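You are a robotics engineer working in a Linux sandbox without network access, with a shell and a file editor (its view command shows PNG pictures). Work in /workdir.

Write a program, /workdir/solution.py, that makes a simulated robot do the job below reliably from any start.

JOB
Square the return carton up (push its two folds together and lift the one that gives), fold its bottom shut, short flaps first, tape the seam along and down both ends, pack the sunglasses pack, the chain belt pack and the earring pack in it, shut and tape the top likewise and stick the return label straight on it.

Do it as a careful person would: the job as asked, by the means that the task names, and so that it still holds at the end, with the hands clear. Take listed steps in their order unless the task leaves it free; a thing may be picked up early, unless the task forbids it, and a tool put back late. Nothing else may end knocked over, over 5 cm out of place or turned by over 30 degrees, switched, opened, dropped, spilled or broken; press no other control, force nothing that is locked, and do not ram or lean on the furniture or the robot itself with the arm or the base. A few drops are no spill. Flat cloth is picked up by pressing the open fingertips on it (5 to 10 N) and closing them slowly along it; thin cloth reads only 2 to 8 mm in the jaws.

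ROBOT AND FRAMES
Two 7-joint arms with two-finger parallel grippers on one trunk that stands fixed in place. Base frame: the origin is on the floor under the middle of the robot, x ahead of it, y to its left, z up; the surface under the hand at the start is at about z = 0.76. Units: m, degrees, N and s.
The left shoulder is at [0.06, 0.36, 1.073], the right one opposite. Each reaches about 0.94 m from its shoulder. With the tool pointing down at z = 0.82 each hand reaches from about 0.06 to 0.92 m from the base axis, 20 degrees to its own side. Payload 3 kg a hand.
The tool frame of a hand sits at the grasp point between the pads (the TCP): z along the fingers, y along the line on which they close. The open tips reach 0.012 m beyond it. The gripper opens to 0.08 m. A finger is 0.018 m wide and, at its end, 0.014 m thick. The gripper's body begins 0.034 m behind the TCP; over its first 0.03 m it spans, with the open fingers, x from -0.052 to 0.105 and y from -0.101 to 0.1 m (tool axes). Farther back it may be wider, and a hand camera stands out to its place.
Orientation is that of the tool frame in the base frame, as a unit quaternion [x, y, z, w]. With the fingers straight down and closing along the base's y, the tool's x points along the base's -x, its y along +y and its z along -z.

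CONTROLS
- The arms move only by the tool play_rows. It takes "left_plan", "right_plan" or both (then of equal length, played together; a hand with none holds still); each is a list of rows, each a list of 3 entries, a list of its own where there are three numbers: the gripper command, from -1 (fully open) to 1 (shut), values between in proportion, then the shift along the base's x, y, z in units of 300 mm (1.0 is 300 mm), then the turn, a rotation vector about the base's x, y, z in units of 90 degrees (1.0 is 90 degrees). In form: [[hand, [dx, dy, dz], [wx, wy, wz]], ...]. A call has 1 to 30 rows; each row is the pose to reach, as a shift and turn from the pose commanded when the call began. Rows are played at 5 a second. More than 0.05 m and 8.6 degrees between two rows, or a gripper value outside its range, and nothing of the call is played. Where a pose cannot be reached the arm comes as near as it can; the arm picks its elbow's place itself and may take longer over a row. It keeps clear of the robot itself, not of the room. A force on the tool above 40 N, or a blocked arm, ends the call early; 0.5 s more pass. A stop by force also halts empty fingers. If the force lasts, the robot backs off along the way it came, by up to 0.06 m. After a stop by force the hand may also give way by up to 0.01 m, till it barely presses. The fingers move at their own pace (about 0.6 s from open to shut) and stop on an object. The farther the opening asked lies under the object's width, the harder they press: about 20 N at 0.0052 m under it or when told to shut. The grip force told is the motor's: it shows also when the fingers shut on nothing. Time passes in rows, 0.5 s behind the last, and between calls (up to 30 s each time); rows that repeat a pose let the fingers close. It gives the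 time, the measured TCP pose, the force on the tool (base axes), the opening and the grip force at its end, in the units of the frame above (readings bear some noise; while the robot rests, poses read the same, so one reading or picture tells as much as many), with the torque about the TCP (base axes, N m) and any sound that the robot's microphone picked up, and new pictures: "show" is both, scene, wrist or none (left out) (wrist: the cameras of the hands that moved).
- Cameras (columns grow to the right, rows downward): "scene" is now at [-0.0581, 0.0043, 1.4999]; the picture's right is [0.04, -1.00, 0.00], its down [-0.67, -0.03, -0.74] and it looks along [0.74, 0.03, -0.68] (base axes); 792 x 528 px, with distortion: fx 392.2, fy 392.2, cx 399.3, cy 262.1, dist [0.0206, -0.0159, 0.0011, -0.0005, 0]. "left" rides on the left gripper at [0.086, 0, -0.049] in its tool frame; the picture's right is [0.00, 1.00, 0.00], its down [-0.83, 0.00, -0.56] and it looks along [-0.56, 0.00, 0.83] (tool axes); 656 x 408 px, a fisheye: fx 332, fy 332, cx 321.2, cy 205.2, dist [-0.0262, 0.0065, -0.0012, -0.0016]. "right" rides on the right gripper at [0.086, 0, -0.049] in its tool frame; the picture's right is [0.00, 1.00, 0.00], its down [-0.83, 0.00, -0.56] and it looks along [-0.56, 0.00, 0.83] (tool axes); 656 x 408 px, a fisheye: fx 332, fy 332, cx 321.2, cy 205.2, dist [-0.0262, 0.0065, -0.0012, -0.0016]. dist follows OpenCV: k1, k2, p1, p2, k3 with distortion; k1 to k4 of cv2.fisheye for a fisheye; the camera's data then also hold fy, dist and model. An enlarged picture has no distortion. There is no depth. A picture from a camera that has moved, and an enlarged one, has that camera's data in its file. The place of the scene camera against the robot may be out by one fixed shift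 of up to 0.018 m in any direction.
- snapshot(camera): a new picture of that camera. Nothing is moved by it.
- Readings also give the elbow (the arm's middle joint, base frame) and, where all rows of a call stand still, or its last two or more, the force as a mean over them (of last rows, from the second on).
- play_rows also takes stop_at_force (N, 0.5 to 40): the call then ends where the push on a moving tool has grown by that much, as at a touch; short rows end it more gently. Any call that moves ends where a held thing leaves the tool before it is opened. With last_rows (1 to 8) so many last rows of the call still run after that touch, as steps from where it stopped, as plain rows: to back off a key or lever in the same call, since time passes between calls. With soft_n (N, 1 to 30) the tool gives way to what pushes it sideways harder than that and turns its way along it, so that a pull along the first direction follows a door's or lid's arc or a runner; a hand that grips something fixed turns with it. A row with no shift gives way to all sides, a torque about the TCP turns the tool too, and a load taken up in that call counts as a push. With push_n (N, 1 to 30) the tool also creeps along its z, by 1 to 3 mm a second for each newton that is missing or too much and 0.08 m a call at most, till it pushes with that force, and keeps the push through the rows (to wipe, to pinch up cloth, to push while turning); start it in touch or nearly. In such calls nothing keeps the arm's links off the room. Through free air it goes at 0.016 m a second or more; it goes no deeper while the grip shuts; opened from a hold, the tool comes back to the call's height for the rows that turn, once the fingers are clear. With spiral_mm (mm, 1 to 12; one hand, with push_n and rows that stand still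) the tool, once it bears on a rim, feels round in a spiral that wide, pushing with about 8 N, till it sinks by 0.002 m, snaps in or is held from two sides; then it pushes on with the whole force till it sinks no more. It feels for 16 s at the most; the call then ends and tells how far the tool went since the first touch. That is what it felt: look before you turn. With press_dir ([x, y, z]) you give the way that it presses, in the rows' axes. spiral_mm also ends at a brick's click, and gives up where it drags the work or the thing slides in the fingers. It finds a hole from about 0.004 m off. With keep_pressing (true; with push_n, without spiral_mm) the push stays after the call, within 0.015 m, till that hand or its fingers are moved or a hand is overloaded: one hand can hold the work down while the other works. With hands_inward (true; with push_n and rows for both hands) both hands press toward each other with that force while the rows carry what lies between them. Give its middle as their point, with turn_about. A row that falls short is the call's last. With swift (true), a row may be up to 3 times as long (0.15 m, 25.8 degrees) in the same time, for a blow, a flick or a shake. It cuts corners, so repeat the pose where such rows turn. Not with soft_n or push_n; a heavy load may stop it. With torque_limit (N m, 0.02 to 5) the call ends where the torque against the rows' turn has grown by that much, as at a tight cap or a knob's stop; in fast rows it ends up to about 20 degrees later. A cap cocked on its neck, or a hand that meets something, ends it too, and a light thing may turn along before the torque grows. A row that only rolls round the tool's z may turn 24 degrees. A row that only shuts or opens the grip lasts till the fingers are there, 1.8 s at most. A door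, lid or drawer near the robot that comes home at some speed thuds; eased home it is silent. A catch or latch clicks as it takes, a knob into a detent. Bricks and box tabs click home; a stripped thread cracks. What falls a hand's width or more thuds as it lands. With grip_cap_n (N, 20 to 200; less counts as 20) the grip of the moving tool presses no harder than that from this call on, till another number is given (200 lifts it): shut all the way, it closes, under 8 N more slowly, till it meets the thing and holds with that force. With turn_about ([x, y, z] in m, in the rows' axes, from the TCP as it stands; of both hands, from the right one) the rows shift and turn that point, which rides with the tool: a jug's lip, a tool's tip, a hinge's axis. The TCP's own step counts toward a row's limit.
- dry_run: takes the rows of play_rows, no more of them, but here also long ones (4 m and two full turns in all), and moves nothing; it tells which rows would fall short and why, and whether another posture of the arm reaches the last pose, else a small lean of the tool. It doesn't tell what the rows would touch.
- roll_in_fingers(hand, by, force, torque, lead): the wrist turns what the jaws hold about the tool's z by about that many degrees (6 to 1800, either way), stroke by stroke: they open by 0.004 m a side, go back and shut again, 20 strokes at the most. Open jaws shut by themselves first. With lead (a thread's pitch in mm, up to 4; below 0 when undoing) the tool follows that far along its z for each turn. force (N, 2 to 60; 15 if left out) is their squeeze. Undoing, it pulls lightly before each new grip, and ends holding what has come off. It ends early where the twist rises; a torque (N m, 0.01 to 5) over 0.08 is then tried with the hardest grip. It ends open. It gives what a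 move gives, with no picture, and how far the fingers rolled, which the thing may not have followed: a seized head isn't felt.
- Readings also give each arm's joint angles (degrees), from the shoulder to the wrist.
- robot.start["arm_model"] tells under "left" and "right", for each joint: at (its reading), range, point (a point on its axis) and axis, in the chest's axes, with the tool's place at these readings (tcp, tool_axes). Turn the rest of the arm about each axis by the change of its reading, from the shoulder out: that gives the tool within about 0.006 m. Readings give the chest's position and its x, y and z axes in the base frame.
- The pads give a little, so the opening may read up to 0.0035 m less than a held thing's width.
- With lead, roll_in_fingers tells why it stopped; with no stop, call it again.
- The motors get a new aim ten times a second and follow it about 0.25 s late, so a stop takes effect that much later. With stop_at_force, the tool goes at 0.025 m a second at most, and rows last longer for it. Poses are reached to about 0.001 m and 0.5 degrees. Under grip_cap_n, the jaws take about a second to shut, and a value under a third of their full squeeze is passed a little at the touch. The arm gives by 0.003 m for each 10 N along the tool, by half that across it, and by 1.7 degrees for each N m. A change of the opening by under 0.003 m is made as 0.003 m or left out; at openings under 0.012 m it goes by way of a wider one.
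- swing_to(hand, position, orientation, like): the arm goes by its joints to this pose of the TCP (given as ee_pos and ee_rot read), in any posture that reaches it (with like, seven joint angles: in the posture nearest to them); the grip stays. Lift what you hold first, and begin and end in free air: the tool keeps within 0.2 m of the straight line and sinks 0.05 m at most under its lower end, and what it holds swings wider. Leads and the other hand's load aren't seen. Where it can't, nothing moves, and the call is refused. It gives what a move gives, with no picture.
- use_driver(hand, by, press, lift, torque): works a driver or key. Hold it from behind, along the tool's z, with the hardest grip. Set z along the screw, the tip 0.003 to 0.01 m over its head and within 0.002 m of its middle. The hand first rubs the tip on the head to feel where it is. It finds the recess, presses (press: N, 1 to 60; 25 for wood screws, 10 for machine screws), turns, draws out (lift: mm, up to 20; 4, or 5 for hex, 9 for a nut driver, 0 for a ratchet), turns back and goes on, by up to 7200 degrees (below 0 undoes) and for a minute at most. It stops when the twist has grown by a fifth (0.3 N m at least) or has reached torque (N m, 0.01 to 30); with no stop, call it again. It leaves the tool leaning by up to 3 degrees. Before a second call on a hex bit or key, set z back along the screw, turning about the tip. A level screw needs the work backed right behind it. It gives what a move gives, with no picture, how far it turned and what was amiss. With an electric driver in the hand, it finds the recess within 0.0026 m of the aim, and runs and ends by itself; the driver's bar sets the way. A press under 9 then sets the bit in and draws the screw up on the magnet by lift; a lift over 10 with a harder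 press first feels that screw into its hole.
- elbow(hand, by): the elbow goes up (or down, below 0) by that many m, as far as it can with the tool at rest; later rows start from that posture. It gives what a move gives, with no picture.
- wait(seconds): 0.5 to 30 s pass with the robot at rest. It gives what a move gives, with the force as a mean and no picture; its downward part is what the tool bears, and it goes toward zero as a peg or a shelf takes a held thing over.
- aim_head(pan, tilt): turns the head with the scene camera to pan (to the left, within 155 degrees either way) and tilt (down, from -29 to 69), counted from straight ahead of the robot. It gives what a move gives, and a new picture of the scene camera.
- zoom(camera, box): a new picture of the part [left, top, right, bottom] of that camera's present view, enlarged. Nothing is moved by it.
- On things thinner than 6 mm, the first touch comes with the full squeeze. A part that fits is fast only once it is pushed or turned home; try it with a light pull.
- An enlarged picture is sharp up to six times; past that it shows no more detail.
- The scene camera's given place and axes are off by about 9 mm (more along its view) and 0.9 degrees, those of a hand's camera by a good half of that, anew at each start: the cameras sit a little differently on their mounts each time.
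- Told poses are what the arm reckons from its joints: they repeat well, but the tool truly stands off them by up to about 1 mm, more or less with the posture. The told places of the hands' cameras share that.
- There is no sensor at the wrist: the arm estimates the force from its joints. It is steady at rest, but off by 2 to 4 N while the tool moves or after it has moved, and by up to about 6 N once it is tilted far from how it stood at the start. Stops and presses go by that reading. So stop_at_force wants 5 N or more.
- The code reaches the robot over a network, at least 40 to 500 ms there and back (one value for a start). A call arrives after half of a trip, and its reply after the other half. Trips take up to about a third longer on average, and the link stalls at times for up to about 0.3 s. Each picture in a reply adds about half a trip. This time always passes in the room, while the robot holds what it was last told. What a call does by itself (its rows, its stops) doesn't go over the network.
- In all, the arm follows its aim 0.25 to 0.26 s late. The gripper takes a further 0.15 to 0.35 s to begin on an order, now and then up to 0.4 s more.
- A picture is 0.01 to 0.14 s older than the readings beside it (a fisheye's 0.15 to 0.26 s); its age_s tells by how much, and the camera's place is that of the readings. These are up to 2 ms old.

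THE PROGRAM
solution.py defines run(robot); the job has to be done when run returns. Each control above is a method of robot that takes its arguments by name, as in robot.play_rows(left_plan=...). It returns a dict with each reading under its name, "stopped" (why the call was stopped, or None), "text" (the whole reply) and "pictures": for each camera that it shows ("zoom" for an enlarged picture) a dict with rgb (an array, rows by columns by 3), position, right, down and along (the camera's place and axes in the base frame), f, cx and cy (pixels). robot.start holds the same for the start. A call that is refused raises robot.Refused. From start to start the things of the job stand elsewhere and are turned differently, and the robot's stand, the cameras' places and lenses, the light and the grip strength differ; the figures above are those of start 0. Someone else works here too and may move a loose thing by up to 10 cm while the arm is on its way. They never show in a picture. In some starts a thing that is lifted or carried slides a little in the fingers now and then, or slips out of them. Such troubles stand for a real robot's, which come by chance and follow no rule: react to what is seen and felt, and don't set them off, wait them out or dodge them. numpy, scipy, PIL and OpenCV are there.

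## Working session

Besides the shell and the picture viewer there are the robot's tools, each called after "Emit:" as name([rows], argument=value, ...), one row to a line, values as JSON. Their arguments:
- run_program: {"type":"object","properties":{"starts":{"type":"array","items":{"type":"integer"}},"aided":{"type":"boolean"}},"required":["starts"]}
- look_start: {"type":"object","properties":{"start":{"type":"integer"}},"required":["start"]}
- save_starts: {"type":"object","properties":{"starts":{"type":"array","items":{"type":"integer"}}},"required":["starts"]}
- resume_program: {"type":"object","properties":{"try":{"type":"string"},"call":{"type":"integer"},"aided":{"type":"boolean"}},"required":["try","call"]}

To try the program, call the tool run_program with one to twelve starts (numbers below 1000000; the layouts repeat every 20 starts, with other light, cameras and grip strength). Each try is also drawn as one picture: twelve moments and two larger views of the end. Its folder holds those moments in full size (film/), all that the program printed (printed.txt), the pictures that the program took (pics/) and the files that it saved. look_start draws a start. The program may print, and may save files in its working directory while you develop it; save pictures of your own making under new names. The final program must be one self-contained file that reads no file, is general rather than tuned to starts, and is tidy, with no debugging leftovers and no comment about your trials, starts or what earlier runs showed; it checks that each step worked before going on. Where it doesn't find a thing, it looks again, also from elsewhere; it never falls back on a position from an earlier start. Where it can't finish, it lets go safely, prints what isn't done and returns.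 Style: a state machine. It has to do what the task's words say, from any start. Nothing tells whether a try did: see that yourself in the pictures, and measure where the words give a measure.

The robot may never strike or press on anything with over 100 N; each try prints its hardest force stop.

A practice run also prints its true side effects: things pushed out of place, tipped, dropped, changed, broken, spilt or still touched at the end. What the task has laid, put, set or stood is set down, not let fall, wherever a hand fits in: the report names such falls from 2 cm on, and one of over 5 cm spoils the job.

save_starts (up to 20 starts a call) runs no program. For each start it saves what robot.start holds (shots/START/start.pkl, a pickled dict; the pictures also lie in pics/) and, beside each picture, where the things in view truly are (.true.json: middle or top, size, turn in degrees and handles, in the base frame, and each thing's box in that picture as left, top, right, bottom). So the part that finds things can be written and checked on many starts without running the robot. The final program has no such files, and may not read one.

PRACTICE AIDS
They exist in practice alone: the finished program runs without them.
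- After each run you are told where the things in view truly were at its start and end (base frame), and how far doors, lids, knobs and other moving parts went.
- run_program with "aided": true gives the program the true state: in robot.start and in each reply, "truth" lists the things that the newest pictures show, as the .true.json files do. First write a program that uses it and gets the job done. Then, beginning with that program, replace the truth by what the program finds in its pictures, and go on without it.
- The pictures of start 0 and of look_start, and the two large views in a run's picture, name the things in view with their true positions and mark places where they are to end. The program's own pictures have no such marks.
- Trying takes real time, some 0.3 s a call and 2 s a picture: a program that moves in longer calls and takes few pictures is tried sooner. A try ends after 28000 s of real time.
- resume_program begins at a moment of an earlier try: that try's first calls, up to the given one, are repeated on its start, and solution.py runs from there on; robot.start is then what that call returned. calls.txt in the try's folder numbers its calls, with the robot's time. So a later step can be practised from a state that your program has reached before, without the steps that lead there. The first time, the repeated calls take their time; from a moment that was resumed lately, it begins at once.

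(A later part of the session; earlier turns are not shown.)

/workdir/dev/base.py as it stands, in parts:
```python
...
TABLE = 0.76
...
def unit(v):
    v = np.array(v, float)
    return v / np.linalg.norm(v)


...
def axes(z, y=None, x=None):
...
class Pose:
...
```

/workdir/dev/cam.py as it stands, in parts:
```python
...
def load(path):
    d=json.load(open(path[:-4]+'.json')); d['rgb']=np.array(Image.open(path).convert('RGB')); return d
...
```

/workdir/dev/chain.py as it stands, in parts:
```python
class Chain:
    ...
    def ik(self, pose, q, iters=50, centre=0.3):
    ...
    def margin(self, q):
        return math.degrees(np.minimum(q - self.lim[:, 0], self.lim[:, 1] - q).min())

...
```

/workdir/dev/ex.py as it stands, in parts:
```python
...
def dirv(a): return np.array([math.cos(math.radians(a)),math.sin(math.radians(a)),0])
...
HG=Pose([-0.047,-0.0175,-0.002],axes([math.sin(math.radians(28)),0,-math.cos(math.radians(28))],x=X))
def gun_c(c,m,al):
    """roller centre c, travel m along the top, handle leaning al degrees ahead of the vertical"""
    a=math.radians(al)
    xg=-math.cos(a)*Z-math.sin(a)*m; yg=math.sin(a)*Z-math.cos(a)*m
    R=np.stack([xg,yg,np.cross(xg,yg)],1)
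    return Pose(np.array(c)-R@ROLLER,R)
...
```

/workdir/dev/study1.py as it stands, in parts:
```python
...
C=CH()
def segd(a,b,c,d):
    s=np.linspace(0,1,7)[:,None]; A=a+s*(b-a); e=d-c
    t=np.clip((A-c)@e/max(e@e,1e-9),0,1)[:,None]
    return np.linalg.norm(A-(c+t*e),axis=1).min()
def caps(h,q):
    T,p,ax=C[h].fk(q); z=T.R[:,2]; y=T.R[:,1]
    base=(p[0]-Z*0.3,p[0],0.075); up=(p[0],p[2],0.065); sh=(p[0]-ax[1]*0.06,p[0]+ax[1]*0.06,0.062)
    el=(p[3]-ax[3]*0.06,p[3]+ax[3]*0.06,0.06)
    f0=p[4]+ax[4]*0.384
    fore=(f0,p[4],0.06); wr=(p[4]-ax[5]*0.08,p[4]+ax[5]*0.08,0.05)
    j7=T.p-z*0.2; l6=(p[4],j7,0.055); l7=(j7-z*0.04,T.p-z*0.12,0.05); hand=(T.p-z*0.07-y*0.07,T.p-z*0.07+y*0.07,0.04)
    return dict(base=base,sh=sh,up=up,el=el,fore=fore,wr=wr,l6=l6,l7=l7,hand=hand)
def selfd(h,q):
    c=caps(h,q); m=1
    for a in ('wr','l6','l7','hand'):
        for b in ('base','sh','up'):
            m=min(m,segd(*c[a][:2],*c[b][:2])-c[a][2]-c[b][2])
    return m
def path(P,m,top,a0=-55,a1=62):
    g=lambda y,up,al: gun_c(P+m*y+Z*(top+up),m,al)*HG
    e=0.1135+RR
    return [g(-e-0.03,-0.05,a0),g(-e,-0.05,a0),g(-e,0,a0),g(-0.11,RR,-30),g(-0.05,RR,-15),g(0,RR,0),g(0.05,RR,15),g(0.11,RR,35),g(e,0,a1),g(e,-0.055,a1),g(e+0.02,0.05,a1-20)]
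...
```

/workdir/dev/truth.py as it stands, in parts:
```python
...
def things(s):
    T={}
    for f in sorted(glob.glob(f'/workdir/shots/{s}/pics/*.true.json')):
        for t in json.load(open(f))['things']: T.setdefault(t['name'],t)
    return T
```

```bash
cd /workdir; cat dev/e4.py dev/e5.py dev/e12.py dev/e13.py dev/e14.py dev/e15.py
```

```text
LONG,SHORT,CARD=0.22,0.16,0.0035
def diamond(theta):
    th=math.radians(theta); d=math.sqrt(LONG**2+SHORT**2+2*LONG*SHORT*math.cos(th))
    b=math.degrees(math.asin(SHORT*math.sin(th)/d))
    return d,theta-b,b
def fold_hand(side,theta,t,w):
    """pose in the diagonal frame: x from left fold to right fold, z to the top layer; origin in the middle"""
    d,a,b=diamond(theta)
    s=1 if side=='left' else -1
    up,lo=(a,b) if side=='left' else (b,a)
    up,lo,tt=map(math.radians,(up,lo,t))
    zt=np.array([math.sin(tt),-math.cos(tt)]); yt=np.array([math.cos(tt),math.sin(tt)])
    nu=np.array([-math.sin(up),math.cos(up)]); nl=np.array([-math.sin(lo),-math.cos(lo)])
    if t>=90-math.degrees(lo):
        tip=np.linalg.solve(np.array([nl,nu]),[CARD,CARD-w*(nu@yt)])
    else:
        free=CARD*nl+zt*0.002
        tip=np.linalg.solve(np.array([yt,nu]),[CARD*(nl@yt),CARD-w*(nu@yt)])
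        if t<45 or (tip-free)@zt<0: tip=free
    tcp=tip+yt*w/2-zt*0.012
    return Pose([s*(tcp[0]-d/2),0,tcp[1]],axes([s*zt[0],0,zt[1]],x=-Y))
def run(robot):
    A=Arms(robot)
    T=tr(robot.start)
    c=T['return carton']
    C=Pose([c['centre'][0],c['centre'][1],TABLE],turn(Z,c['yaw']))
    cx,cy,cz=C.R.T
    def hand(side,x,z,tilt,w):
        s=1 if side=='left' else -1
        zz=s*cx*math.sin(math.radians(tilt))-Z*math.cos(math.radians(tilt))
        yy=s*cx*math.cos(math.radians(tilt))+Z*math.sin(math.radians(tilt))
        return Pose(C*[x,0,z]-0.012*zz+yy*w/2,axes(zz,x=-cy))
    L=hand('left',-0.11-0.01,0.0035,12,0.08); Rr=hand('right',0.27+0.01,0.009,16,0.08)
    A.move(L.shifted([0,0,0.1]),Rr.shifted([0,0,0.1]),grip={'left':0.08,'right':0.08})
    A.move([L.shifted(Z*0.03),L],[Rr.shifted(Z*0.03),Rr],step=0.02,hold=2); rep(A,'down')
    A.move(L.shifted(cx*0.016),Rr.shifted(-cx*0.016),step=0.004,hold=2); rep(A,'in')
    A.move(right=A.aim['right'].shifted(Z*0.025),step=0.005,hold=2); rep(A,'lift'); ang(robot)
    mid=C*[0.08,0,0]
    def both(theta,tl,trr,w,h,gam=0,roll=0,sq=0.0):
        D=Pose(mid+Z*h,C.R@turn(Y,-gam)@turn(X,-roll))
        return (D*fold_hand('left',theta,tl,w).shifted(X*sq)),(D*fold_hand('right',theta,trr,w).shifted(-X*sq))
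    for th,tl,trr,w,h,gam,roll,sq in ((20,20,22,0.08,0.04,5,0,0.003),(30,28,26,0.06,0.06,3,0,0.002),(45,38,32,0.04,0.1,0,0,0.002),(60,50,42,0.025,0.14,0,0,0.001),(62,70,60,0.025,0.18,0,0,0.001),(66,90,90,0.025,0.23,0,0,0.001),(68,90,90,0.025,0.23,0,45,0.001),(70,90,90,0.025,0.22,0,90,0.001),(75,90,90,0.025,0.14,0,90,0.001),(90,90,90,0.025,0.135,0,90,0.001),(105,90,90,0.025,0.135,0,90,0.001),(120,90,90,0.025,0.135,0,90,0.001),(135,90,90,0.025,0.135,0,90,0.001),(110,90,90,0.025,0.13,0,90,0.001),(90,90,90,0.025,0.13,0,90,0.001),(70,90,90,0.025,0.13,0,90,0.001),(50,90,90,0.025,0.13,0,90,0.001)):
        l,r=both(th,tl,trr,w,h,gam,roll,sq)
        A.move(l,r,step=0.012,spin=5,hold=1,grip={'left':w,'right':w}); rep(A,f'{th} {tl} {roll}'); ang(robot)
    print(A.last['left_joint angles'],A.last['right_joint angles'])
    A.move(A.aim['left'].shifted(-cx*0.04+Z*0.1),A.aim['right'].shifted(cx*0.04+Z*0.1)); robot.wait(seconds=3); T=ang(robot)
    robot.wait(seconds=20); T=ang(robot)
import pickle
LONG,SHORT,CARD=0.22,0.16,0.0035
def CH():
    d=pickle.load(open('/workdir/shots/0/start.pkl','rb'))
    return {h:Chain(d['arm_model'][h],np.array([0,0,1.073])) for h in SIDES}
def dirv(a): return np.array([math.cos(math.radians(a)),math.sin(math.radians(a)),0])
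def carton(robot):
    T=ang(robot); c=T['return carton']
    th=T['left wall']['now'] if 'left wall' in T else 180-T['back wall']['now']
    P=np.array(c['centre'])+0.08175*dirv(c['yaw']+th); P[2]=TABLE
    return P,c['yaw'],th
def go(A,C,h,poses):
    q,s=C[h].posture(poses); print('   swing',h,np.round(q),round(s))
    A.swing(h,poses[0],like=q); print('    got',A.last[h+'_joint angles'])
def tip_on(hinge,inw,phi,r,tau,half,x=None,y=None):
    f,t=math.radians(phi),math.radians(tau)
    n=-math.cos(f)*inw+math.sin(f)*Z; tz=math.sin(t)*inw-math.cos(t)*Z
    P=hinge+r*(math.sin(f)*inw+math.cos(f)*Z)+n*(CARD+half*abs(math.cos(f+t)))
    return Pose(P-0.012*tz,axes(tz,x=x,y=y))
def run(robot):
    A=Arms(robot); C=CH()
    A.move(A.aim['left'].shifted([-0.05,0.15,0.15]),A.aim['right'].shifted([-0.05,-0.1,0.15]))
    P,yaw,th=carton(robot)
    u=dirv(yaw); v=np.cross(Z,u)
    # pinch the long flap on the far right with the right hand and drag round
    G=Pose(P+v*0.0818+Z*0.245,axes(-Z,x=u*1))
    dy=-45-yaw
    way=[G.turned(Z,-(180-dy)*k/8,P) for k in range(9)]
    go(A,C,'right',[G.shifted(Z*0.08)]+way[::2])
    A.move(right=G,grip={'right':0.05},step=0.02); A.move(grip={'right':0},hold=4); rep(A,'pinch')
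    A.move(right=[w.shifted(Z*0.004) for w in way]+[way[-1]],step=0.02,spin=5,hold=1); rep(A,'turned')
    A.move(grip={'right':0.04},hold=3); A.move(right=A.aim['right'].shifted([0,-0.0,0.08])); A.move(right=A.aim['right'].shifted([-0.05,-0.2,0.02]))
    P,yaw,th=carton(robot)
    u=dirv(yaw); u=u if u[0]>0 else -u; v=np.cross(Z,u)
    ZS=0.131+0.0505-0.002
    def short(phi,r=0.042,back=0):
        return [tip_on(P+s*u*0.11+Z*ZS-v*0.015,-s*u,phi,r,40,0.014,x=v).shifted(s*u*back) for s in (-1,1)]
    phis=list(range(0,131,10))
    L,R=zip(*[short(p) for p in phis]); l0,r0=short(0,back=0.03)
    go(A,C,'left',[l0.shifted(Z*0.06-u*0.03),l0,L[-1]]); go(A,C,'right',[r0.shifted(Z*0.06+u*0.03),r0,R[-1]])
    A.move(l0,r0,grip={'left':0,'right':0},step=0.02,show='scene'); rep(A,'at')
    for a,b in ((0,5),(5,9),(9,12),(12,14)):
        A.move(list(L[a:b]),list(R[a:b]),step=0.01,hold=1); rep(A,f'short {phis[b-1]}'); ang(robot)
    A.move([short(90)[0],short(70)[0].shifted(Z*0.01),l0.shifted(Z*0.06-u*0.03)],[short(90)[1],short(70)[1].shifted(Z*0.01),r0.shifted(Z*0.06+u*0.03)],step=0.015)
    P,yaw,th=carton(robot)
    u=dirv(yaw); u=u if u[0]>0 else -u; v=np.cross(Z,u)
    def long(phi,r=0.045,back=0):
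        return [tip_on(P+s*v*0.08+Z*(ZS+0.0035),-s*v,phi,r,45,0.009,x=s*v).shifted(s*v*back) for s in (1,-1)]
    phis=list(range(0,91,10))
    L,R=zip(*[long(p) for p in phis]); l0,r0=long(0,back=0.03)
    go(A,C,'right',[r0.shifted(Z*0.08-v*0.03),r0,R[-1]]); go(A,C,'left',[l0.shifted(Z*0.08+v*0.03),l0,L[-1]])
    A.move(l0,r0,grip={'left':0.08,'right':0.08},step=0.02,show='scene'); rep(A,'at')
    for a,b in ((0,5),(5,8),(8,10)):
        A.move(list(L[a:b]),list(R[a:b]),step=0.01,hold=1); rep(A,f'long {phis[b-1]}'); ang(robot)
    A.move(L[-1].shifted(-Z*0.004),R[-1].shifted(-Z*0.004),step=0.002,hold=2); rep(A,'press'); ang(robot)
    A.move([L[6],l0.shifted(Z*0.08+v*0.03)],[R[6],r0.shifted(Z*0.08-v*0.03)],step=0.015)
    carton(robot)
def run(robot):
    A=Arms(robot); C=CH()
    P,u,v=frame(robot,-90)   # u ~ -y, v ~ +x (far)
    ZS=0.1795; ZL=ZS+0.0035
    def hol(phi,up=0):
        f=math.radians(phi)
        return Pose(P+v*0.05+Z*(ZS+0.078*math.cos(f)+CARD*math.sin(f)+0.012+up),axes(-Z,x=v))
    gp=lambda phi: min(0.08,2*(0.11-0.074*math.sin(math.radians(phi))))
    def pinch(e,s,phi,d=0.018,r=0.068,p=10):
        f=math.radians(phi); p=math.radians(p)
        er=-s*v*math.sin(f)+Z*math.cos(f); n=s*v*math.cos(f)+Z*math.sin(f)
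        return Pose(P+e*u*(0.11-d)+s*v*0.08+Z*ZL+r*er+n*CARD/2,axes(-e*u*math.cos(p)-er*math.sin(p),x=er))
    A.move(grip={'right':0.08,'left':0.035},hold=2)
    go(A,C,'right',[hol(63,0.09),hol(95)])
    go(A,C,'left',[pinch(-1,-1,0,d=-0.06).shifted(Z*0.03),pinch(-1,-1,0),pinch(-1,-1,35),pinch(-1,-1,70)])
    A.move(pinch(-1,-1,0),hol(63,0.02),step=0.02,hold=1)
    A.move(grip={'left':0},hold=2)
    ph=[62,66,70,74,78,82,86,90,94,94]
    glide2(A,{'right':[(hol(p),gp(p)) for p in ph]})
    A.move(left=[pinch(-1,-1,p) for p in range(0,61,10)],step=0.012,spin=5,hold=1); rep(A,'near')
    A.move(right=[hol(90,0.12),hol(90,0.12).shifted(u*0.15)],step=0.03); rep(A,'out'); ang(robot)
    A.move(grip={'right':0.035})
    go(A,C,'right',[pinch(1,1,0,d=-0.06).shifted(Z*0.03),pinch(1,1,0),pinch(1,1,35),pinch(1,1,70)])
    A.move(right=pinch(1,1,0),step=0.02,hold=1)
    A.move(grip={'right':0},hold=2)
    A.move(right=[pinch(1,1,p) for p in range(0,61,10)],step=0.012,spin=5,hold=1); rep(A,'far'); ang(robot)
    both=lambda a,**k: ([pinch(-1,-1,p,**k) for p in a],[pinch(1,1,p,**k) for p in a])
    A.move(*both((65,70,73)),step=0.012,spin=5,hold=1); rep(A,'both'); ang(robot)
    A.move(*both((60,50,40,35)),step=0.012,spin=5); A.move(grip={'left':0.03,'right':0.03},hold=2)
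    A.move(*both((35,),d=-0.08),step=0.03); rep(A,'out')
    P,u,v=frame(robot,-90)
    t=math.radians(50); tz=u*math.sin(t)-Z*math.cos(t)
    def strad(phi,up=0,r=0.066):
        f=math.radians(phi)
        return Pose(P-u*0.05+Z*(ZL+r*math.cos(f)+CARD*math.sin(f)+0.00875*math.sin(t)+up)-0.012*tz,axes(tz,x=u)), min(0.08,2*(0.08-r*math.sin(f)+CARD*math.cos(f)))
    A.move(left=[A.aim['left'].shifted(Z*0.07),strad(35,0.05)[0].shifted(-u*0.05),strad(35,0.025)[0]],grip={'left':0.08})
    glide2(A,{'left':[strad(p) for p in (25,30,35,40,45,50,55,60,65,70,75,80,85,90,90,90)]}); rep(A,'straddle'); ang(robot)
    A.move(left=strad(90,-0.004)[0],hold=2); rep(A,'press'); T=ang(robot)
    A.move(right=A.aim['right'].shifted(u*0.08+Z*0.1),grip={'right':0.045})
    g=tr(robot.snapshot(camera='scene'))['blue tape gun']; G=Pose(g['centre'],turn(Z,g['yaw']))
    go(A,C,'right',[(G*HG).shifted(Z*0.12),G*HG])
    A.move(right=[(G*HG).shifted(Z*0.03),G*HG],step=0.015,hold=2); rep(A,'at')
    A.move(grip={'right':0},hold=5); rep(A,'grip')
    A.move(right=A.aim['right'].shifted(Z*0.15),step=0.015,hold=3,show='both'); rep(A,'lift'); gun_true(robot,A)
    print(P,u)
def run(robot):
    A=Arms(robot); C=CH()
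    A.gap['left']=0.028; A.gap['right']=0.045
    P=np.array([0.55,-0.188,TABLE]); u=-Y; m=Y; TOP=0.1865
    A.move(left=A.aim['left'].shifted(-Z*0.004),hold=2); rep(A,'press')
    G=Pose([0.654,-0.563,0.789],turn(Z,19))
    go(A,C,'right',[(G*HG).shifted(Z*0.12),G*HG])
    A.move(right=[(G*HG).shifted(Z*0.03),G*HG],step=0.015,hold=2); rep(A,'at')
    A.move(grip={'right':0},hold=5); rep(A,'grip')
    A.move(right=A.aim['right'].shifted(Z*0.2),step=0.02,hold=3); rep(A,'lift'); gun_true(robot,A)
    E=P+u*(0.11+CARD)+Z*TOP
    def g(out,up,al): return gun_c(E+u*(RR+out)+Z*up,m,al)*HG
    print(C['right'].posture([A.aim['right'],g(0.05,-0.05,-55),g(-0.1,RR,0)]))
    A.move(right=[g(0.06,0.0,-55),g(0.02,-0.05,-55)],step=0.03,spin=6,hold=2,show='both'); rep(A,'near'); print(A.last['right_joint angles']); gun_true(robot,A)
    F0=A.force('right')
    for d in (0.01,0.006,0.003,0,-0.003,-0.006,-0.009):
        A.move(right=g(d,-0.05,-55),step=0.005,hold=2); rep(A,f'press {d}')
        if (A.force('right')-F0)@u>5: break
    see=lambda: zoom_at(robot,'scene',E,0.15)
    see(); ang(robot)
    for up in (-0.035,-0.02,-0.005):
        A.move(right=g(d,up,-55),step=0.005,hold=2); rep(A,f'up {up}')
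    see(); ang(robot)
    c=lambda a,al: g((RR+d)*math.cos(math.radians(a))-RR,(RR-0.003)*math.sin(math.radians(a)),al)
    A.move(right=[c(0,-55),c(30,-45),c(60,-35),c(90,-25)],step=0.005,spin=4,hold=2); rep(A,'corner'); see(); ang(robot)
    for s in (0.02,0.05,0.08):
        A.move(right=g(-RR-s,RR-0.003,-25),step=0.006,hold=2,show='both'); rep(A,f'top {s}')
    see(); ang(robot); gun_true(robot,A)
def run(robot):
    A=Arms(robot); C=CH()
    A.gap['left']=0.028; A.gap['right']=0
    P=np.array([0.55,-0.188,TABLE]); u=-Y; m=Y; TOP=0.1865
    E=P+u*(0.11+CARD)+Z*TOP
    def g(out,up,al): return gun_c(E+u*(RR+out)+Z*up,m,al)*HG
    see=lambda: zoom_at(robot,'scene',E+m*0.06,0.12)
    d=-0.006
    A.aim['right']=g(d,-0.005,-55)
    c=lambda a,al: g((RR+d)*math.cos(math.radians(a))-RR,(RR-0.003)*math.sin(math.radians(a)),al)
    for a,al in ((0,-55),(30,-45),(60,-35),(90,-25)):
        A.move(right=c(a,al),step=0.005,spin=4,hold=2); rep(A,f'corner {a}'); print(A.last['right_ft_torque'],A.last['right_gripper_force'])
    for s in (0.02,0.05,0.08):
        A.move(right=g(-RR-s,RR-0.003,-25),step=0.006,hold=2); rep(A,f'top {s}')
    see()
    s=-RR-0.08
    for up,ds,al in ((0.006,0,-25),(0.015,0,-25),(0.03,0.0,-25),(0.03,0.02,-25),(0.03,0.02,-45),(0.04,0.02,-55),(0.06,0.02,-65),(0.1,0.02,-65)):
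        A.move(right=g(s-ds,RR+up,al),step=0.006,spin=3,hold=3); rep(A,f'up {up} {ds} {al}'); see()
    A.move(left=A.aim['left'].shifted(Z*0.05+Y*0.05),step=0.01,hold=2); rep(A,'left off'); see(); ang(robot)
def run(robot):
    A=Arms(robot); C=CH()
    A.gap['left']=0.028; A.gap['right']=0
    P=np.array([0.553,-0.185,TABLE]); u=-Y; m=Y; TOP=0.1865
    def g(y,up,al): return gun_c(P+m*y+Z*(TOP+up),m,al)*HG
    A.aim['right']=g(-0.0365,RR-0.003,-25)
    A.move(left=[A.aim['left'].shifted(Z*0.03),A.aim['left'].shifted(Z*0.1+Y*0.15)],step=0.02)
    Q=P+m*0.11+Z*(TOP-0.02)
    A.move(left=Pose([0.68,0.3,0.98],axes([-0.15,-1,-0.15],x=Z))); rep(A,'look')
    pic=robot.snapshot(camera='left')['pictures']['left']
    see=lambda: zoom_at(robot,'left',Q,0.12,pic)
    for y,up,al in ((0,0.002,-20),(0.025,0.002,-10),(0.05,0.001,0),(0.075,0,10),(0.1,-0.002,20),(0.11,-0.002,40)):
        A.move(right=g(y,RR+up,al),step=0.008,spin=4,hold=1); rep(A,f'top {y} {up}'); zoom_at(robot,'scene',P+Z*TOP,0.15)
    ang(robot); see()
    e=0.11+CARD
    c=lambda a,al,d=0.001: g(e+(RR-d)*math.sin(math.radians(a)),(RR-d)*math.cos(math.radians(a)),al)
    A.move(right=[c(0,45),c(30,50),c(60,55),c(90,60)],step=0.008,spin=4,hold=1); rep(A,'corner'); ang(robot); see()
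    for up,d in ((-0.015,0.002),(-0.03,0.003),(-0.045,0.004),(-0.06,0.005)):
        A.move(right=g(e+RR-d,up,60),step=0.005,hold=1); rep(A,f'down {up}'); ang(robot); see()
    print(A.last['right_joint angles'])
```

View /workdir/start0/pics/000_scene.png

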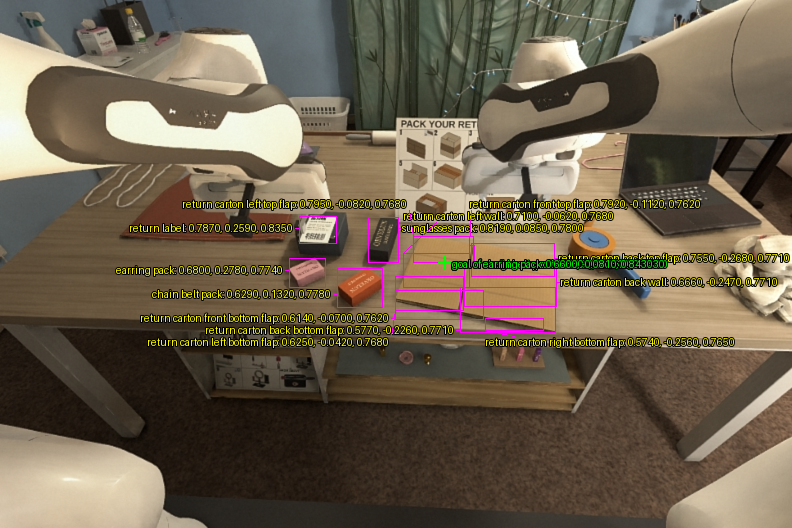

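```bash
cd /workdir; cat dev/study2.py dev/cam.py dev/truth.py; python3 -c "
import json
d=json.load(open('shots/4/pics/000_scene.true.json'))
for t in (d if isinstance(d,list) else d.get('things',d)): print(t)
"; ls shots/4 shots/4/pics
```

```text
exec(open('dev/study1.py').read().split("if __name__")[0])
def paths(P,m,top):
    g=lambda y,up,al: gun_c(P+m*y+Z*(top+up),m,al)*HG
    e=0.1135+RR
    return [g(-e-0.03,-0.05,-52),g(-e,-0.05,-52),g(-e,0,-50),g(-0.11,RR,-35),g(-0.05,RR,-30),g(0.03,RR,-30),g(0.11,RR,-30),g(0.11,0.12,-30)],[g(0.1,RR+0.03,35),g(0.11,RR,40),g(e,0,62),g(e,-0.055,62),g(e+0.02,0.05,50)]
for top in (0.1865,0.108):
    for x in (0.48,0.57,0.66):
        for y in (-0.25,-0.12):
          for k in (0,1):
            out=[]
            for psi in (60,75,90,105,120,135,150,165,180):
                b=study(paths(np.array([x,y,TABLE]),dirv(psi),top)[k])
                out.append('  --------  ' if b is None else f'{b[1]:3.0f}/{b[2]:3.0f}/{b[3]*100:3.0f} ')
            print(top,x,y,'SF'[k],*out,flush=True)
import numpy as np, json, cv2
from PIL import Image
def load(path):
    d=json.load(open(path[:-4]+'.json')); d['rgb']=np.array(Image.open(path).convert('RGB')); return d
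def rays(pic,uv):
    uv=np.array(uv,float).reshape(-1,1,2)
    K=np.array([[pic['f'],0,pic['cx']],[0,pic.get('fy',pic['f']),pic['cy']],[0,0,1]])
    m=pic.get('model')
    if m=='fisheye': n=cv2.fisheye.undistortPoints(uv,K,np.array(pic['dist'],float))
    else: n=cv2.undistortPoints(uv,K,np.array(pic['dist'],float) if m else None)
    n=n.reshape(-1,2)
    return n[:,:1]*np.array(pic['right'])+n[:,1:]*np.array(pic['down'])+np.array(pic['along'])
def onz(pic,uv,z):
    r=rays(pic,uv); p=np.array(pic['position']); return p+r*((z-p[2])/r[:,2])[:,None]
def proj(pic,P):
    P=np.array(P,float).reshape(-1,3)-np.array(pic['position'])
    c=P@np.array([pic['right'],pic['down'],pic['along']]).T
    K=np.array([[pic['f'],0,pic['cx']],[0,pic.get('fy',pic['f']),pic['cy']],[0,0,1]])
    m=pic.get('model')
    if m=='fisheye': return cv2.fisheye.projectPoints(c.reshape(-1,1,3),np.zeros(3),np.zeros(3),K,np.array(pic['dist'],float))[0].reshape(-1,2)
    return cv2.projectPoints(c,np.zeros(3),np.zeros(3),K,np.array(pic['dist'],float) if m else None)[0].reshape(-1,2)
def ortho(pic,origin,ex,ey,w,h,res):
    u,v=np.meshgrid((np.arange(int(w/res))+.5)*res-w/2,h/2-(np.arange(int(h/res))+.5)*res)
    P=np.array(origin)+u[...,None]*np.array(ex)+v[...,None]*np.array(ey)
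    uv=proj(pic,P.reshape(-1,3)).reshape(*u.shape,2).astype(np.float32)
    return cv2.remap(pic['rgb'],uv[...,0],uv[...,1],cv2.INTER_LINEAR)
def grid(im,w,h,res,step=2):
    im=im.copy()
    for k in range(-40,41,step):
        x=int((k*0.01+w/2)/res)
        if 0<=x<im.shape[1]: im[:,x]=(im[:,x]*0.4+np.array([0,150,0])).astype(np.uint8); cv2.putText(im,str(k),(x+2,12),0,0.4,(0,255,0))
        y=int((h/2-k*0.01)/res)
        if 0<=y<im.shape[0]: im[y]=(im[y]*0.4+np.array([0,150,0])).astype(np.uint8); cv2.putText(im,str(k),(2,y-2),0,0.4,(0,255,0))
    return im
import json,glob,numpy as np
def things(s):
    T={}
    for f in sorted(glob.glob(f'/workdir/shots/{s}/pics/*.true.json')):
        for t in json.load(open(f))['things']: T.setdefault(t['name'],t)
    return T
{'name': 'return carton', 'centre': [0.576, -0.169, 0.762], 'size': [0.22, 0.101, 0.004], 'yaw': -93.0, 'tilt': 0, 'foot_top_z': [0.76, 0.763]}
{'name': 'sunglasses pack', 'centre': [0.717, 0.073, 0.78], 'size': [0.055, 0.15, 0.04], 'yaw': -89.0, 'tilt': 0, 'foot_top_z': [0.76, 0.8], 'box': [359, 206, 377, 246]}
{'name': 'return carton inside', 'top': [0.531, -0.167, 0.843], 'size': [0.208, 0.148], 'yaw': -93.0}
{'name': 'chain belt pack', 'centre': [0.533, 0.075, 0.778], 'size': [0.056, 0.095, 0.036], 'yaw': 137.0, 'tilt': 0, 'foot_top_z': [0.76, 0.796], 'box': [347, 252, 385, 287]}
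{'name': 'earring pack', 'centre': [0.537, 0.192, 0.774], 'size': [0.052, 0.075, 0.028], 'yaw': -92.0, 'tilt': 0, 'foot_top_z': [0.76, 0.788], 'box': [313, 257, 336, 283]}
{'name': 'return label', 'centre': [0.673, 0.253, 0.835], 'size': [0.076, 0.114, 0.0], 'yaw': -119.0, 'tilt': 0, 'foot_top_z': [0.834, 0.836], 'box': [284, 207, 328, 239]}
{'name': 'return carton back wall', 'centre': [0.567, -0.329, 0.771], 'moves': 'turns', 'axis': [-1.0, 0.05, 0.0], 'pivot': [0.562, -0.439, 0.769], 'now': 178.0, 'shut_open': [90.0, 0.0], 'box': [464, 246, 547, 275]}
{'name': 'return carton back top flap', 'centre': [0.659, -0.334, 0.771], 'handles': [[0.691, -0.335, 0.771]], 'moves': 'turns', 'axis': [0.05, 1.0, 0.0], 'pivot': [0.618, -0.331, 0.771], 'now': 0.0, 'shut_open': [90.0, 0.0], 'box': [462, 228, 536, 248]}
{'name': 'return carton back bottom flap', 'centre': [0.476, -0.324, 0.771], 'handles': [[0.442, -0.358, 0.771]], 'moves': 'turns', 'axis': [-0.05, -1.0, 0.0], 'pivot': [0.517, -0.326, 0.771], 'now': 0.0, 'shut_open': [90.0, 0.0], 'box': [469, 272, 554, 298]}
{'name': 'return carton right bottom flap', 'centre': [0.478, -0.354, 0.765], 'handles': [[0.448, -0.327, 0.764]], 'moves': 'turns', 'axis': [0.05, 1.0, -0.03], 'pivot': [0.519, -0.356, 0.765], 'now': -0.0, 'shut_open': [90.0, 0.0], 'box': [494, 297, 528, 298]}
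{'name': 'return carton front top flap', 'centre': [0.667, -0.174, 0.762], 'handles': [[0.699, -0.176, 0.762]], 'moves': 'turns', 'axis': [-0.05, -1.0, 0.0], 'pivot': [0.626, -0.172, 0.762], 'now': 0.0, 'shut_open': [90.0, 0.0], 'box': [462, 231, 465, 247]}
{'name': 'return carton left wall', 'centre': [0.577, -0.139, 0.768], 'moves': 'turns', 'axis': [-1.0, 0.05, 0.0], 'pivot': [0.573, -0.219, 0.769], 'now': 2.0, 'shut_open': [90.0, 0.0], 'box': [412, 248, 468, 271]}
{'name': 'blue tape gun', 'centre': [0.654, -0.563, 0.789], 'size': [0.307, 0.125, 0.058], 'yaw': 19.0, 'tilt': 0, 'foot_top_z': [0.76, 0.818], 'handles': [[0.572, -0.609, 0.789]], 'box': [543, 196, 621, 272]}
{'name': 'return carton front bottom flap', 'centre': [0.484, -0.164, 0.762], 'handles': [[0.454, -0.127, 0.762]], 'moves': 'turns', 'axis': [0.05, 1.0, 0.0], 'pivot': [0.525, -0.167, 0.762], 'now': 0.0, 'shut_open': [90.0, 0.0], 'box': [413, 274, 493, 298]}
{'name': 'return carton left top flap', 'centre': [0.664, -0.144, 0.768], 'handles': [[0.697, -0.145, 0.768]], 'moves': 'turns', 'axis': [0.05, 1.0, -0.03], 'pivot': [0.624, -0.141, 0.768], 'now': 0.0, 'shut_open': [90.0, 0.0], 'box': [413, 229, 464, 248]}
{'name': 'return carton left bottom flap', 'centre': [0.49, -0.135, 0.768], 'handles': [[0.456, -0.159, 0.769]], 'moves': 'turns', 'axis': [-0.05, -1.0, 0.03], 'pivot': [0.53, -0.137, 0.768], 'now': 0.0, 'shut_open': [90.0, 0.0], 'box': [413, 271, 471, 294]}
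shots/4:
pics
start.pkl

shots/4/pics:
000_left.json
000_left.png
000_left.true.json
000_right.json
000_right.png
000_right.true.json
000_scene.json
000_scene.png
000_scene.true.json
```

```bash
cd /workdir; cat dev/study1.py; python3 -c "
import sys; sys.path.insert(0,'dev')
from truth import *
import math
for s in range(20):
    T=things(s); c=T['return carton']; a=math.radians(c['yaw'])
    mid=np.array(c['centre'][:2])+0.08*np.array([math.cos(a),math.sin(a)])
    o=f'{s:2d} mid {mid[0]:.3f} {mid[1]:.3f} yaw {c[\"yaw\"]:.0f}'
    for k in ('sunglasses pack','chain belt pack','earring pack','return label','blue tape gun'):
        t=T.get(k); o+=' | '+(f'{t[\"centre\"][0]:.2f} {t[\"centre\"][1]:.2f} {t[\"yaw\"]:4.0f}' if t else '-')
    print(o)
"
```

```text
import sys
exec(open('dev/base.py').read()+open('dev/chain.py').read()+open('dev/dbg.py').read()+open('dev/ex.py').read())
C=CH()
def segd(a,b,c,d):
    s=np.linspace(0,1,7)[:,None]; A=a+s*(b-a); e=d-c
    t=np.clip((A-c)@e/max(e@e,1e-9),0,1)[:,None]
    return np.linalg.norm(A-(c+t*e),axis=1).min()
def caps(h,q):
    T,p,ax=C[h].fk(q); z=T.R[:,2]; y=T.R[:,1]
    base=(p[0]-Z*0.3,p[0],0.075); up=(p[0],p[2],0.065); sh=(p[0]-ax[1]*0.06,p[0]+ax[1]*0.06,0.062)
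    el=(p[3]-ax[3]*0.06,p[3]+ax[3]*0.06,0.06)
    f0=p[4]+ax[4]*0.384
    fore=(f0,p[4],0.06); wr=(p[4]-ax[5]*0.08,p[4]+ax[5]*0.08,0.05)
    j7=T.p-z*0.2; l6=(p[4],j7,0.055); l7=(j7-z*0.04,T.p-z*0.12,0.05); hand=(T.p-z*0.07-y*0.07,T.p-z*0.07+y*0.07,0.04)
    return dict(base=base,sh=sh,up=up,el=el,fore=fore,wr=wr,l6=l6,l7=l7,hand=hand)
def selfd(h,q):
    c=caps(h,q); m=1
    for a in ('wr','l6','l7','hand'):
        for b in ('base','sh','up'):
            m=min(m,segd(*c[a][:2],*c[b][:2])-c[a][2]-c[b][2])
    return m
def path(P,m,top,a0=-55,a1=62):
    g=lambda y,up,al: gun_c(P+m*y+Z*(top+up),m,al)*HG
    e=0.1135+RR
    return [g(-e-0.03,-0.05,a0),g(-e,-0.05,a0),g(-e,0,a0),g(-0.11,RR,-30),g(-0.05,RR,-15),g(0,RR,0),g(0.05,RR,15),g(0.11,RR,35),g(e,0,a1),g(e,-0.055,a1),g(e+0.02,0.05,a1-20)]
def study(poses,h='right'):
    best=None
    for q3 in (-0.8,0,0.8):
      for q5 in (-1.5,1.5):
        for q7 in (-2.6,-0.8,1.0):
            q=np.array([-q3*0.5,0.3,q3,2.0,q5,1.3,q7]); mg=40; sd=1; s6=180; er=0; qs=[]
            for p in poses:
                q,e=C[h].ik(p,q,30); er=max(er,e); qs.append(q)
                if er>0.003: break
                mg=min(mg,C[h].margin(q)); sd=min(sd,selfd(h,q)); s6=min(s6,math.degrees(q[5]))
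            if er>0.003: continue
            sc=min(mg,s6-10,sd*500)
            if best is None or sc>best[0]: best=(sc,mg,s6,sd,qs)
    return best
if __name__=='__main__':
  for top in (0.1865,0.108):
    for x in (0.48,0.57,0.66):
        for y in (-0.2,-0.05):
            out=[]
            for psi in (90,105,120,135,150,165,180):
                b=study(path(np.array([x,y,TABLE]),dirv(psi),top))
                out.append('   --------  ' if b is None else f'{b[1]:3.0f}/{b[2]:3.0f}/{b[3]*100:3.0f}  ')
            print(top,x,y,*out,flush=True)
 0 mid 0.685 -0.169 yaw -103 | 0.82 0.09  -98 | 0.63 0.13   46 | 0.68 0.28   38 | 0.79 0.26  -93 | -
 1 mid 0.616 -0.165 yaw -96 | 0.68 0.11  -74 | 0.51 0.09  -94 | 0.58 0.27  -17 | 0.70 0.25  -89 | -
 2 mid 0.640 -0.195 yaw -99 | 0.77 0.12  -98 | 0.53 0.15  -52 | 0.60 0.27  178 | 0.74 0.25  -97 | 0.71 -0.51   10
 3 mid 0.477 -0.216 yaw -64 | 0.59 0.14  -82 | 0.42 0.12  -62 | 0.44 0.25   60 | 0.58 0.28  -97 | -
 4 mid 0.572 -0.249 yaw -93 | 0.72 0.07  -89 | 0.53 0.07  137 | 0.54 0.19  -92 | 0.67 0.25 -119 | 0.65 -0.56   19
 5 mid 0.531 -0.205 yaw -77 | 0.63 0.10  -91 | 0.46 0.12   66 | 0.54 0.24 -143 | 0.64 0.25  -82 | 0.61 -0.51    7
 6 mid 0.550 -0.280 yaw -75 | 0.65 0.08 -102 | 0.49 0.10 -109 | 0.49 0.23 -125 | 0.61 0.23  -79 | -
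 7 mid 0.623 -0.220 yaw -69 | 0.72 0.14  -76 | 0.49 0.11   39 | 0.51 0.25  -11 | 0.69 0.29  -93 | -
 8 mid 0.509 -0.311 yaw -82 | 0.64 0.01  -90 | 0.46 -0.01   67 | 0.49 0.11  -24 | 0.65 0.14  -83 | 0.60 -0.60    9
 9 mid 0.570 -0.218 yaw -69 | 0.67 0.05  -92 | 0.48 0.06  174 | 0.55 0.17 -179 | 0.65 0.20  -88 | 0.60 -0.55   12
10 mid 0.679 -0.213 yaw -68 | 0.82 0.14  -97 | 0.65 0.09   60 | 0.60 0.20  110 | 0.80 0.27  -94 | -
11 mid 0.601 -0.272 yaw -86 | 0.72 -0.01 -103 | 0.49 -0.01   -3 | 0.51 0.16    1 | 0.70 0.18  -90 | 0.67 -0.61   12
12 mid 0.676 -0.146 yaw -67 | 0.73 0.20  -98 | 0.57 0.14  -29 | 0.58 0.30 -148 | 0.71 0.33 -101 | 0.70 -0.47    7
13 mid 0.592 -0.190 yaw -84 | 0.66 0.13  -66 | 0.46 0.10 -126 | 0.45 0.21  -75 | 0.64 0.27  -80 | 0.60 -0.52   14
14 mid 0.681 -0.150 yaw -82 | 0.76 0.13 -102 | 0.53 0.14  172 | 0.64 0.26  147 | 0.75 0.26  -96 | -
15 mid 0.644 -0.175 yaw -97 | 0.75 0.15  -85 | 0.57 0.10  -48 | 0.60 0.27  151 | 0.72 0.29  -91 | -
16 mid 0.564 -0.258 yaw -85 | 0.69 0.04  -74 | 0.53 0.08 -123 | 0.55 0.20 -160 | 0.70 0.20  -96 | -
17 mid 0.641 -0.278 yaw -114 | 0.77 -0.01  -78 | 0.55 0.02  -93 | 0.61 0.15   40 | 0.74 0.14  -80 | -
18 mid 0.598 -0.249 yaw -89 | 0.68 0.05  -72 | 0.49 0.10  -54 | 0.57 0.20  109 | 0.68 0.23  -77 | -
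19 mid 0.608 -0.312 yaw -74 | 0.73 -0.00  -84 | 0.56 -0.01  -91 | 0.55 0.16 -119 | 0.70 0.15  -89 | -
```

```bash
cd /workdir; cat > dev/study3.py <<'EOF'
exec(open('dev/study1.py').read().split("if __name__")[0])
def cands(poses,h):
    out=[]
    for q3 in (-0.8,0,0.8):
      for q5 in (-1.5,0,1.5):
        for q7 in (-2.6,-0.8,1.0):
            q=np.array([-q3*0.5,0.3,q3,2.0,q5,1.3,q7]); mg=40; sd=1; s6=180; er=0; qs=[]; low=2
            for p in poses:
                q,e=C[h].ik(p,q,30); er=max(er,e); qs.append(q)
                if er>0.003: break
                mg=min(mg,C[h].margin(q)); sd=min(sd,selfd(h,q)); s6=min(s6,math.degrees(q[5]))
                c=caps(h,q); low=min(low,*(min(c[k][0][2],c[k][1][2])-c[k][2]-TABLE for k in ('el','fore','wr','l6')))
            if er>0.003: continue
            out.append((min(mg,s6-10,sd*500,low*500),mg,s6,sd,qs))
    return sorted(out,key=lambda a:-a[0])
def armd(ql,qr):
    a,b=caps('left',ql),caps('right',qr)
    return min(segd(*a[i][:2],*b[j][:2])-a[i][2]-b[j][2] for i in ('up','el','fore','wr','l6','l7','hand') for j in ('up','el','fore','wr','l6','l7','hand'))
def pair(L,R):
    cl,cr=cands(L,'left')[:6],cands(R,'right')[:6]; best=None
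    for a in cl:
        for b in cr:
            d=min(armd(a[4][min(k,len(L)-1)],b[4][min(k,len(R)-1)]) for k in range(max(len(L),len(R))))
            s=min(a[0],b[0],d*400)
            if best is None or s>best[0]: best=(s,a[0],b[0],d,a[4][0],b[4][0])
    return best
fmt=lambda b:'   --------   ' if b is None else f'{b[1]:3.0f}/{b[2]:3.0f}/{b[3]*100:3.0f}   '
if __name__=='__main__':
  for top in (0.1865,0.108):
    for x,y in ((0.48,-0.16),(0.55,-0.25),(0.62,-0.25),(0.68,-0.12)):
        P=np.array([x,y,TABLE]); out=[]
        for psi in (90,105,120,135):
            m=dirv(psi)
            g=lambda y,up,al: gun_c(P+m*y+Z*(top+up),m,al)*HG
            e=0.1135+RR
            R=[g(0.1,RR+0.03,35),g(0.11,RR,40),g(e,0,62),g(e,-0.055,62)]
            Q=P-m*0.03+Z*(top+0.012); s=unit(np.r_[(Q-[0.06,0.36,0])[:2],0])
            L=[Pose(Q,axes(-Z+0.0*s,x=-m))]
            out.append(fmt(pair(L,R)))
        print(top,x,y,*out,flush=True)
EOF
time python3 dev/study3.py
```

```text
0.1865 0.48 -0.16  18/ 20/ -8     31/ 12/ -5     40/ -4/  0     40/ -6/ -1   
0.1865 0.55 -0.25    --------       --------       --------       --------   
0.1865 0.62 -0.25    --------       --------       --------       --------   
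0.1865 0.68 -0.12    --------       --------       --------       --------   
0.108 0.48 -0.16  21/-16/ -7     33/ -2/ -4     40/-22/ -2     40/-23/ -1   
0.108 0.55 -0.25   1/  6/-10      9/-22/ -9       --------       --------   
0.108 0.62 -0.25    --------       --------       --------       --------   
0.108 0.68 -0.12   1/ 13/ -5      0/ -8/-10       --------       --------   
real	0m12.441s
user	0m12.432s
sys	0m0.104s
```

```bash
cd /workdir
for r in 011 022 023 025; do d=$(ls -d runs/${r}_*); echo $d; grep -o "t=[0-9.]* rt=[0-9]*" $d/printed.txt | sed -n '1p;$p'; tail -2 $d/calls.txt | cut -c1-150; done; ls runs/025*; cat runs/025*/printed.txt | cut -c1-260 | tail -22
```

```text
runs/011_start4
t=5.3 rt=4
t=53.3 rt=106
43 81.0 s wait
44 81.4 s snapshot
runs/022_start4
t=169.8 rt=28
t=209.0 rt=96
110 211.4 s play_rows
111 211.8 s snapshot
runs/023_start4
t=213.6 rt=94
t=269.3 rt=206
144 271.5 s snapshot
145 272.2 s snapshot
runs/025_start4
t=254.8 rt=69
t=305.0 rt=163
170 306.1 s zoom
171 306.8 s snapshot
calls.txt
film
film.png
pics
printed.txt
solution.py
corner 0 t=254.8 rt=69 | l [0.551 -0.130 0.958] F[0.3 -0.7 11.7] o0.0289 | r [0.553 -0.481 1.027] F[-1.0 -1.7 -0.9] o0.0220
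[-0.28, 0.2, -0.04] 23.1
corner 30 t=257.8 rt=73 | l [0.551 -0.130 0.958] F[0.3 -0.7 11.6] o0.0289 | r [0.553 -0.463 1.060] F[-2.7 0.5 -3.0] o0.0220 heard: rip
[-0.23, 0.13, 0.12] 23.2
corner 60 t=260.7 rt=78 | l [0.551 -0.130 0.958] F[0.3 -0.9 11.7] o0.0289 | r [0.553 -0.440 1.089] F[-0.5 0.1 -2.2] o0.0220
[-0.28, 0.21, 0.13] 22.4
corner 90 t=263.6 rt=83 | l [0.551 -0.130 0.958] F[0.4 -1.1 12.0] o0.0289 | r [0.553 -0.411 1.112] F[-1.1 0.1 -3.7] o0.0220
[-0.07, 0.09, 0.2] 23.3
top 0.02 t=265.8 rt=87 | l [0.551 -0.130 0.958] F[0.4 -1.1 11.9] o0.0289 | r [0.553 -0.391 1.112] F[0.4 0.2 -1.2] o0.0220
top 0.05 t=268.1 rt=91 | l [0.551 -0.130 0.958] F[0.6 -1.2 11.7] o0.0289 | r [0.553 -0.361 1.111] F[-1.2 0.4 1.9] o0.0220
top 0.08 t=270.4 rt=95 | l [0.551 -0.130 0.958] F[0.6 -1.2 11.9] o0.0289 | r [0.552 -0.331 1.111] F[-1.3 -0.4 -0.2] o0.0220 heard: rip
up 0.006 0 -25 t=273.7 rt=101 | l [0.551 -0.130 0.958] F[0.4 -1.0 11.8] o0.0289 | r [0.552 -0.331 1.120] F[-0.4 0.2 -4.3] o0.0220
up 0.015 0 -25 t=276.9 rt=107 | l [0.551 -0.130 0.958] F[0.4 -1.3 11.8] o0.0289 | r [0.553 -0.331 1.130] F[-1.1 -0.4 -3.3] o0.0220
up 0.03 0.0 -25 t=280.4 rt=114 | l [0.551 -0.130 0.958] F[0.3 -1.3 11.9] o0.0289 | r [0.553 -0.330 1.144] F[-0.4 1.2 -2.3] o0.0220
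up 0.03 0.02 -25 t=284.0 rt=121 | l [0.551 -0.130 0.958] F[0.4 -1.2 11.8] o0.0289 | r [0.553 -0.311 1.144] F[-1.6 -0.5 -3.9] o0.0220
up 0.03 0.02 -45 t=289.1 rt=131 | l [0.551 -0.130 0.958] F[-0.1 -1.7 12.5] o0.0289 | r [0.553 -0.357 1.098] F[-1.6 1.6 -2.3] o0.0220
up 0.04 0.02 -55 t=292.9 rt=139 | l [0.551 -0.130 0.958] F[-0.1 -1.5 12.5] o0.0289 | r [0.553 -0.374 1.079] F[-1.9 0.6 -2.1] o0.0220
up 0.06 0.02 -65 t=296.5 rt=147 | l [0.551 -0.130 0.958] F[0.0 -1.7 12.3] o0.0289 | r [0.553 -0.385 1.068] F[-0.6 1.1 -2.8] o0.0220
up 0.1 0.02 -65 t=300.8 rt=155 | l [0.551 -0.130 0.958] F[0.1 -2.0 12.3] o0.0289 | r [0.553 -0.385 1.107] F[0.6 -0.5 -3.6] o0.0220 heard: snap
left off t=305.0 rt=163 | l [0.550 -0.079 1.002] F[-0.6 0.8 0.8] o0.0289 | r [0.553 -0.385 1.107] F[-0.3 -0.7 -3.1] o0.0220
    ([0.635, -0.186, 0.891], 92.0, 90) BW=92.4 Bb=90.3 Bt=1.0 Fb=90.3 LW=87.6 Lb=90.0 RW=87.6 Rb=90.0 Rt=-0.0
```

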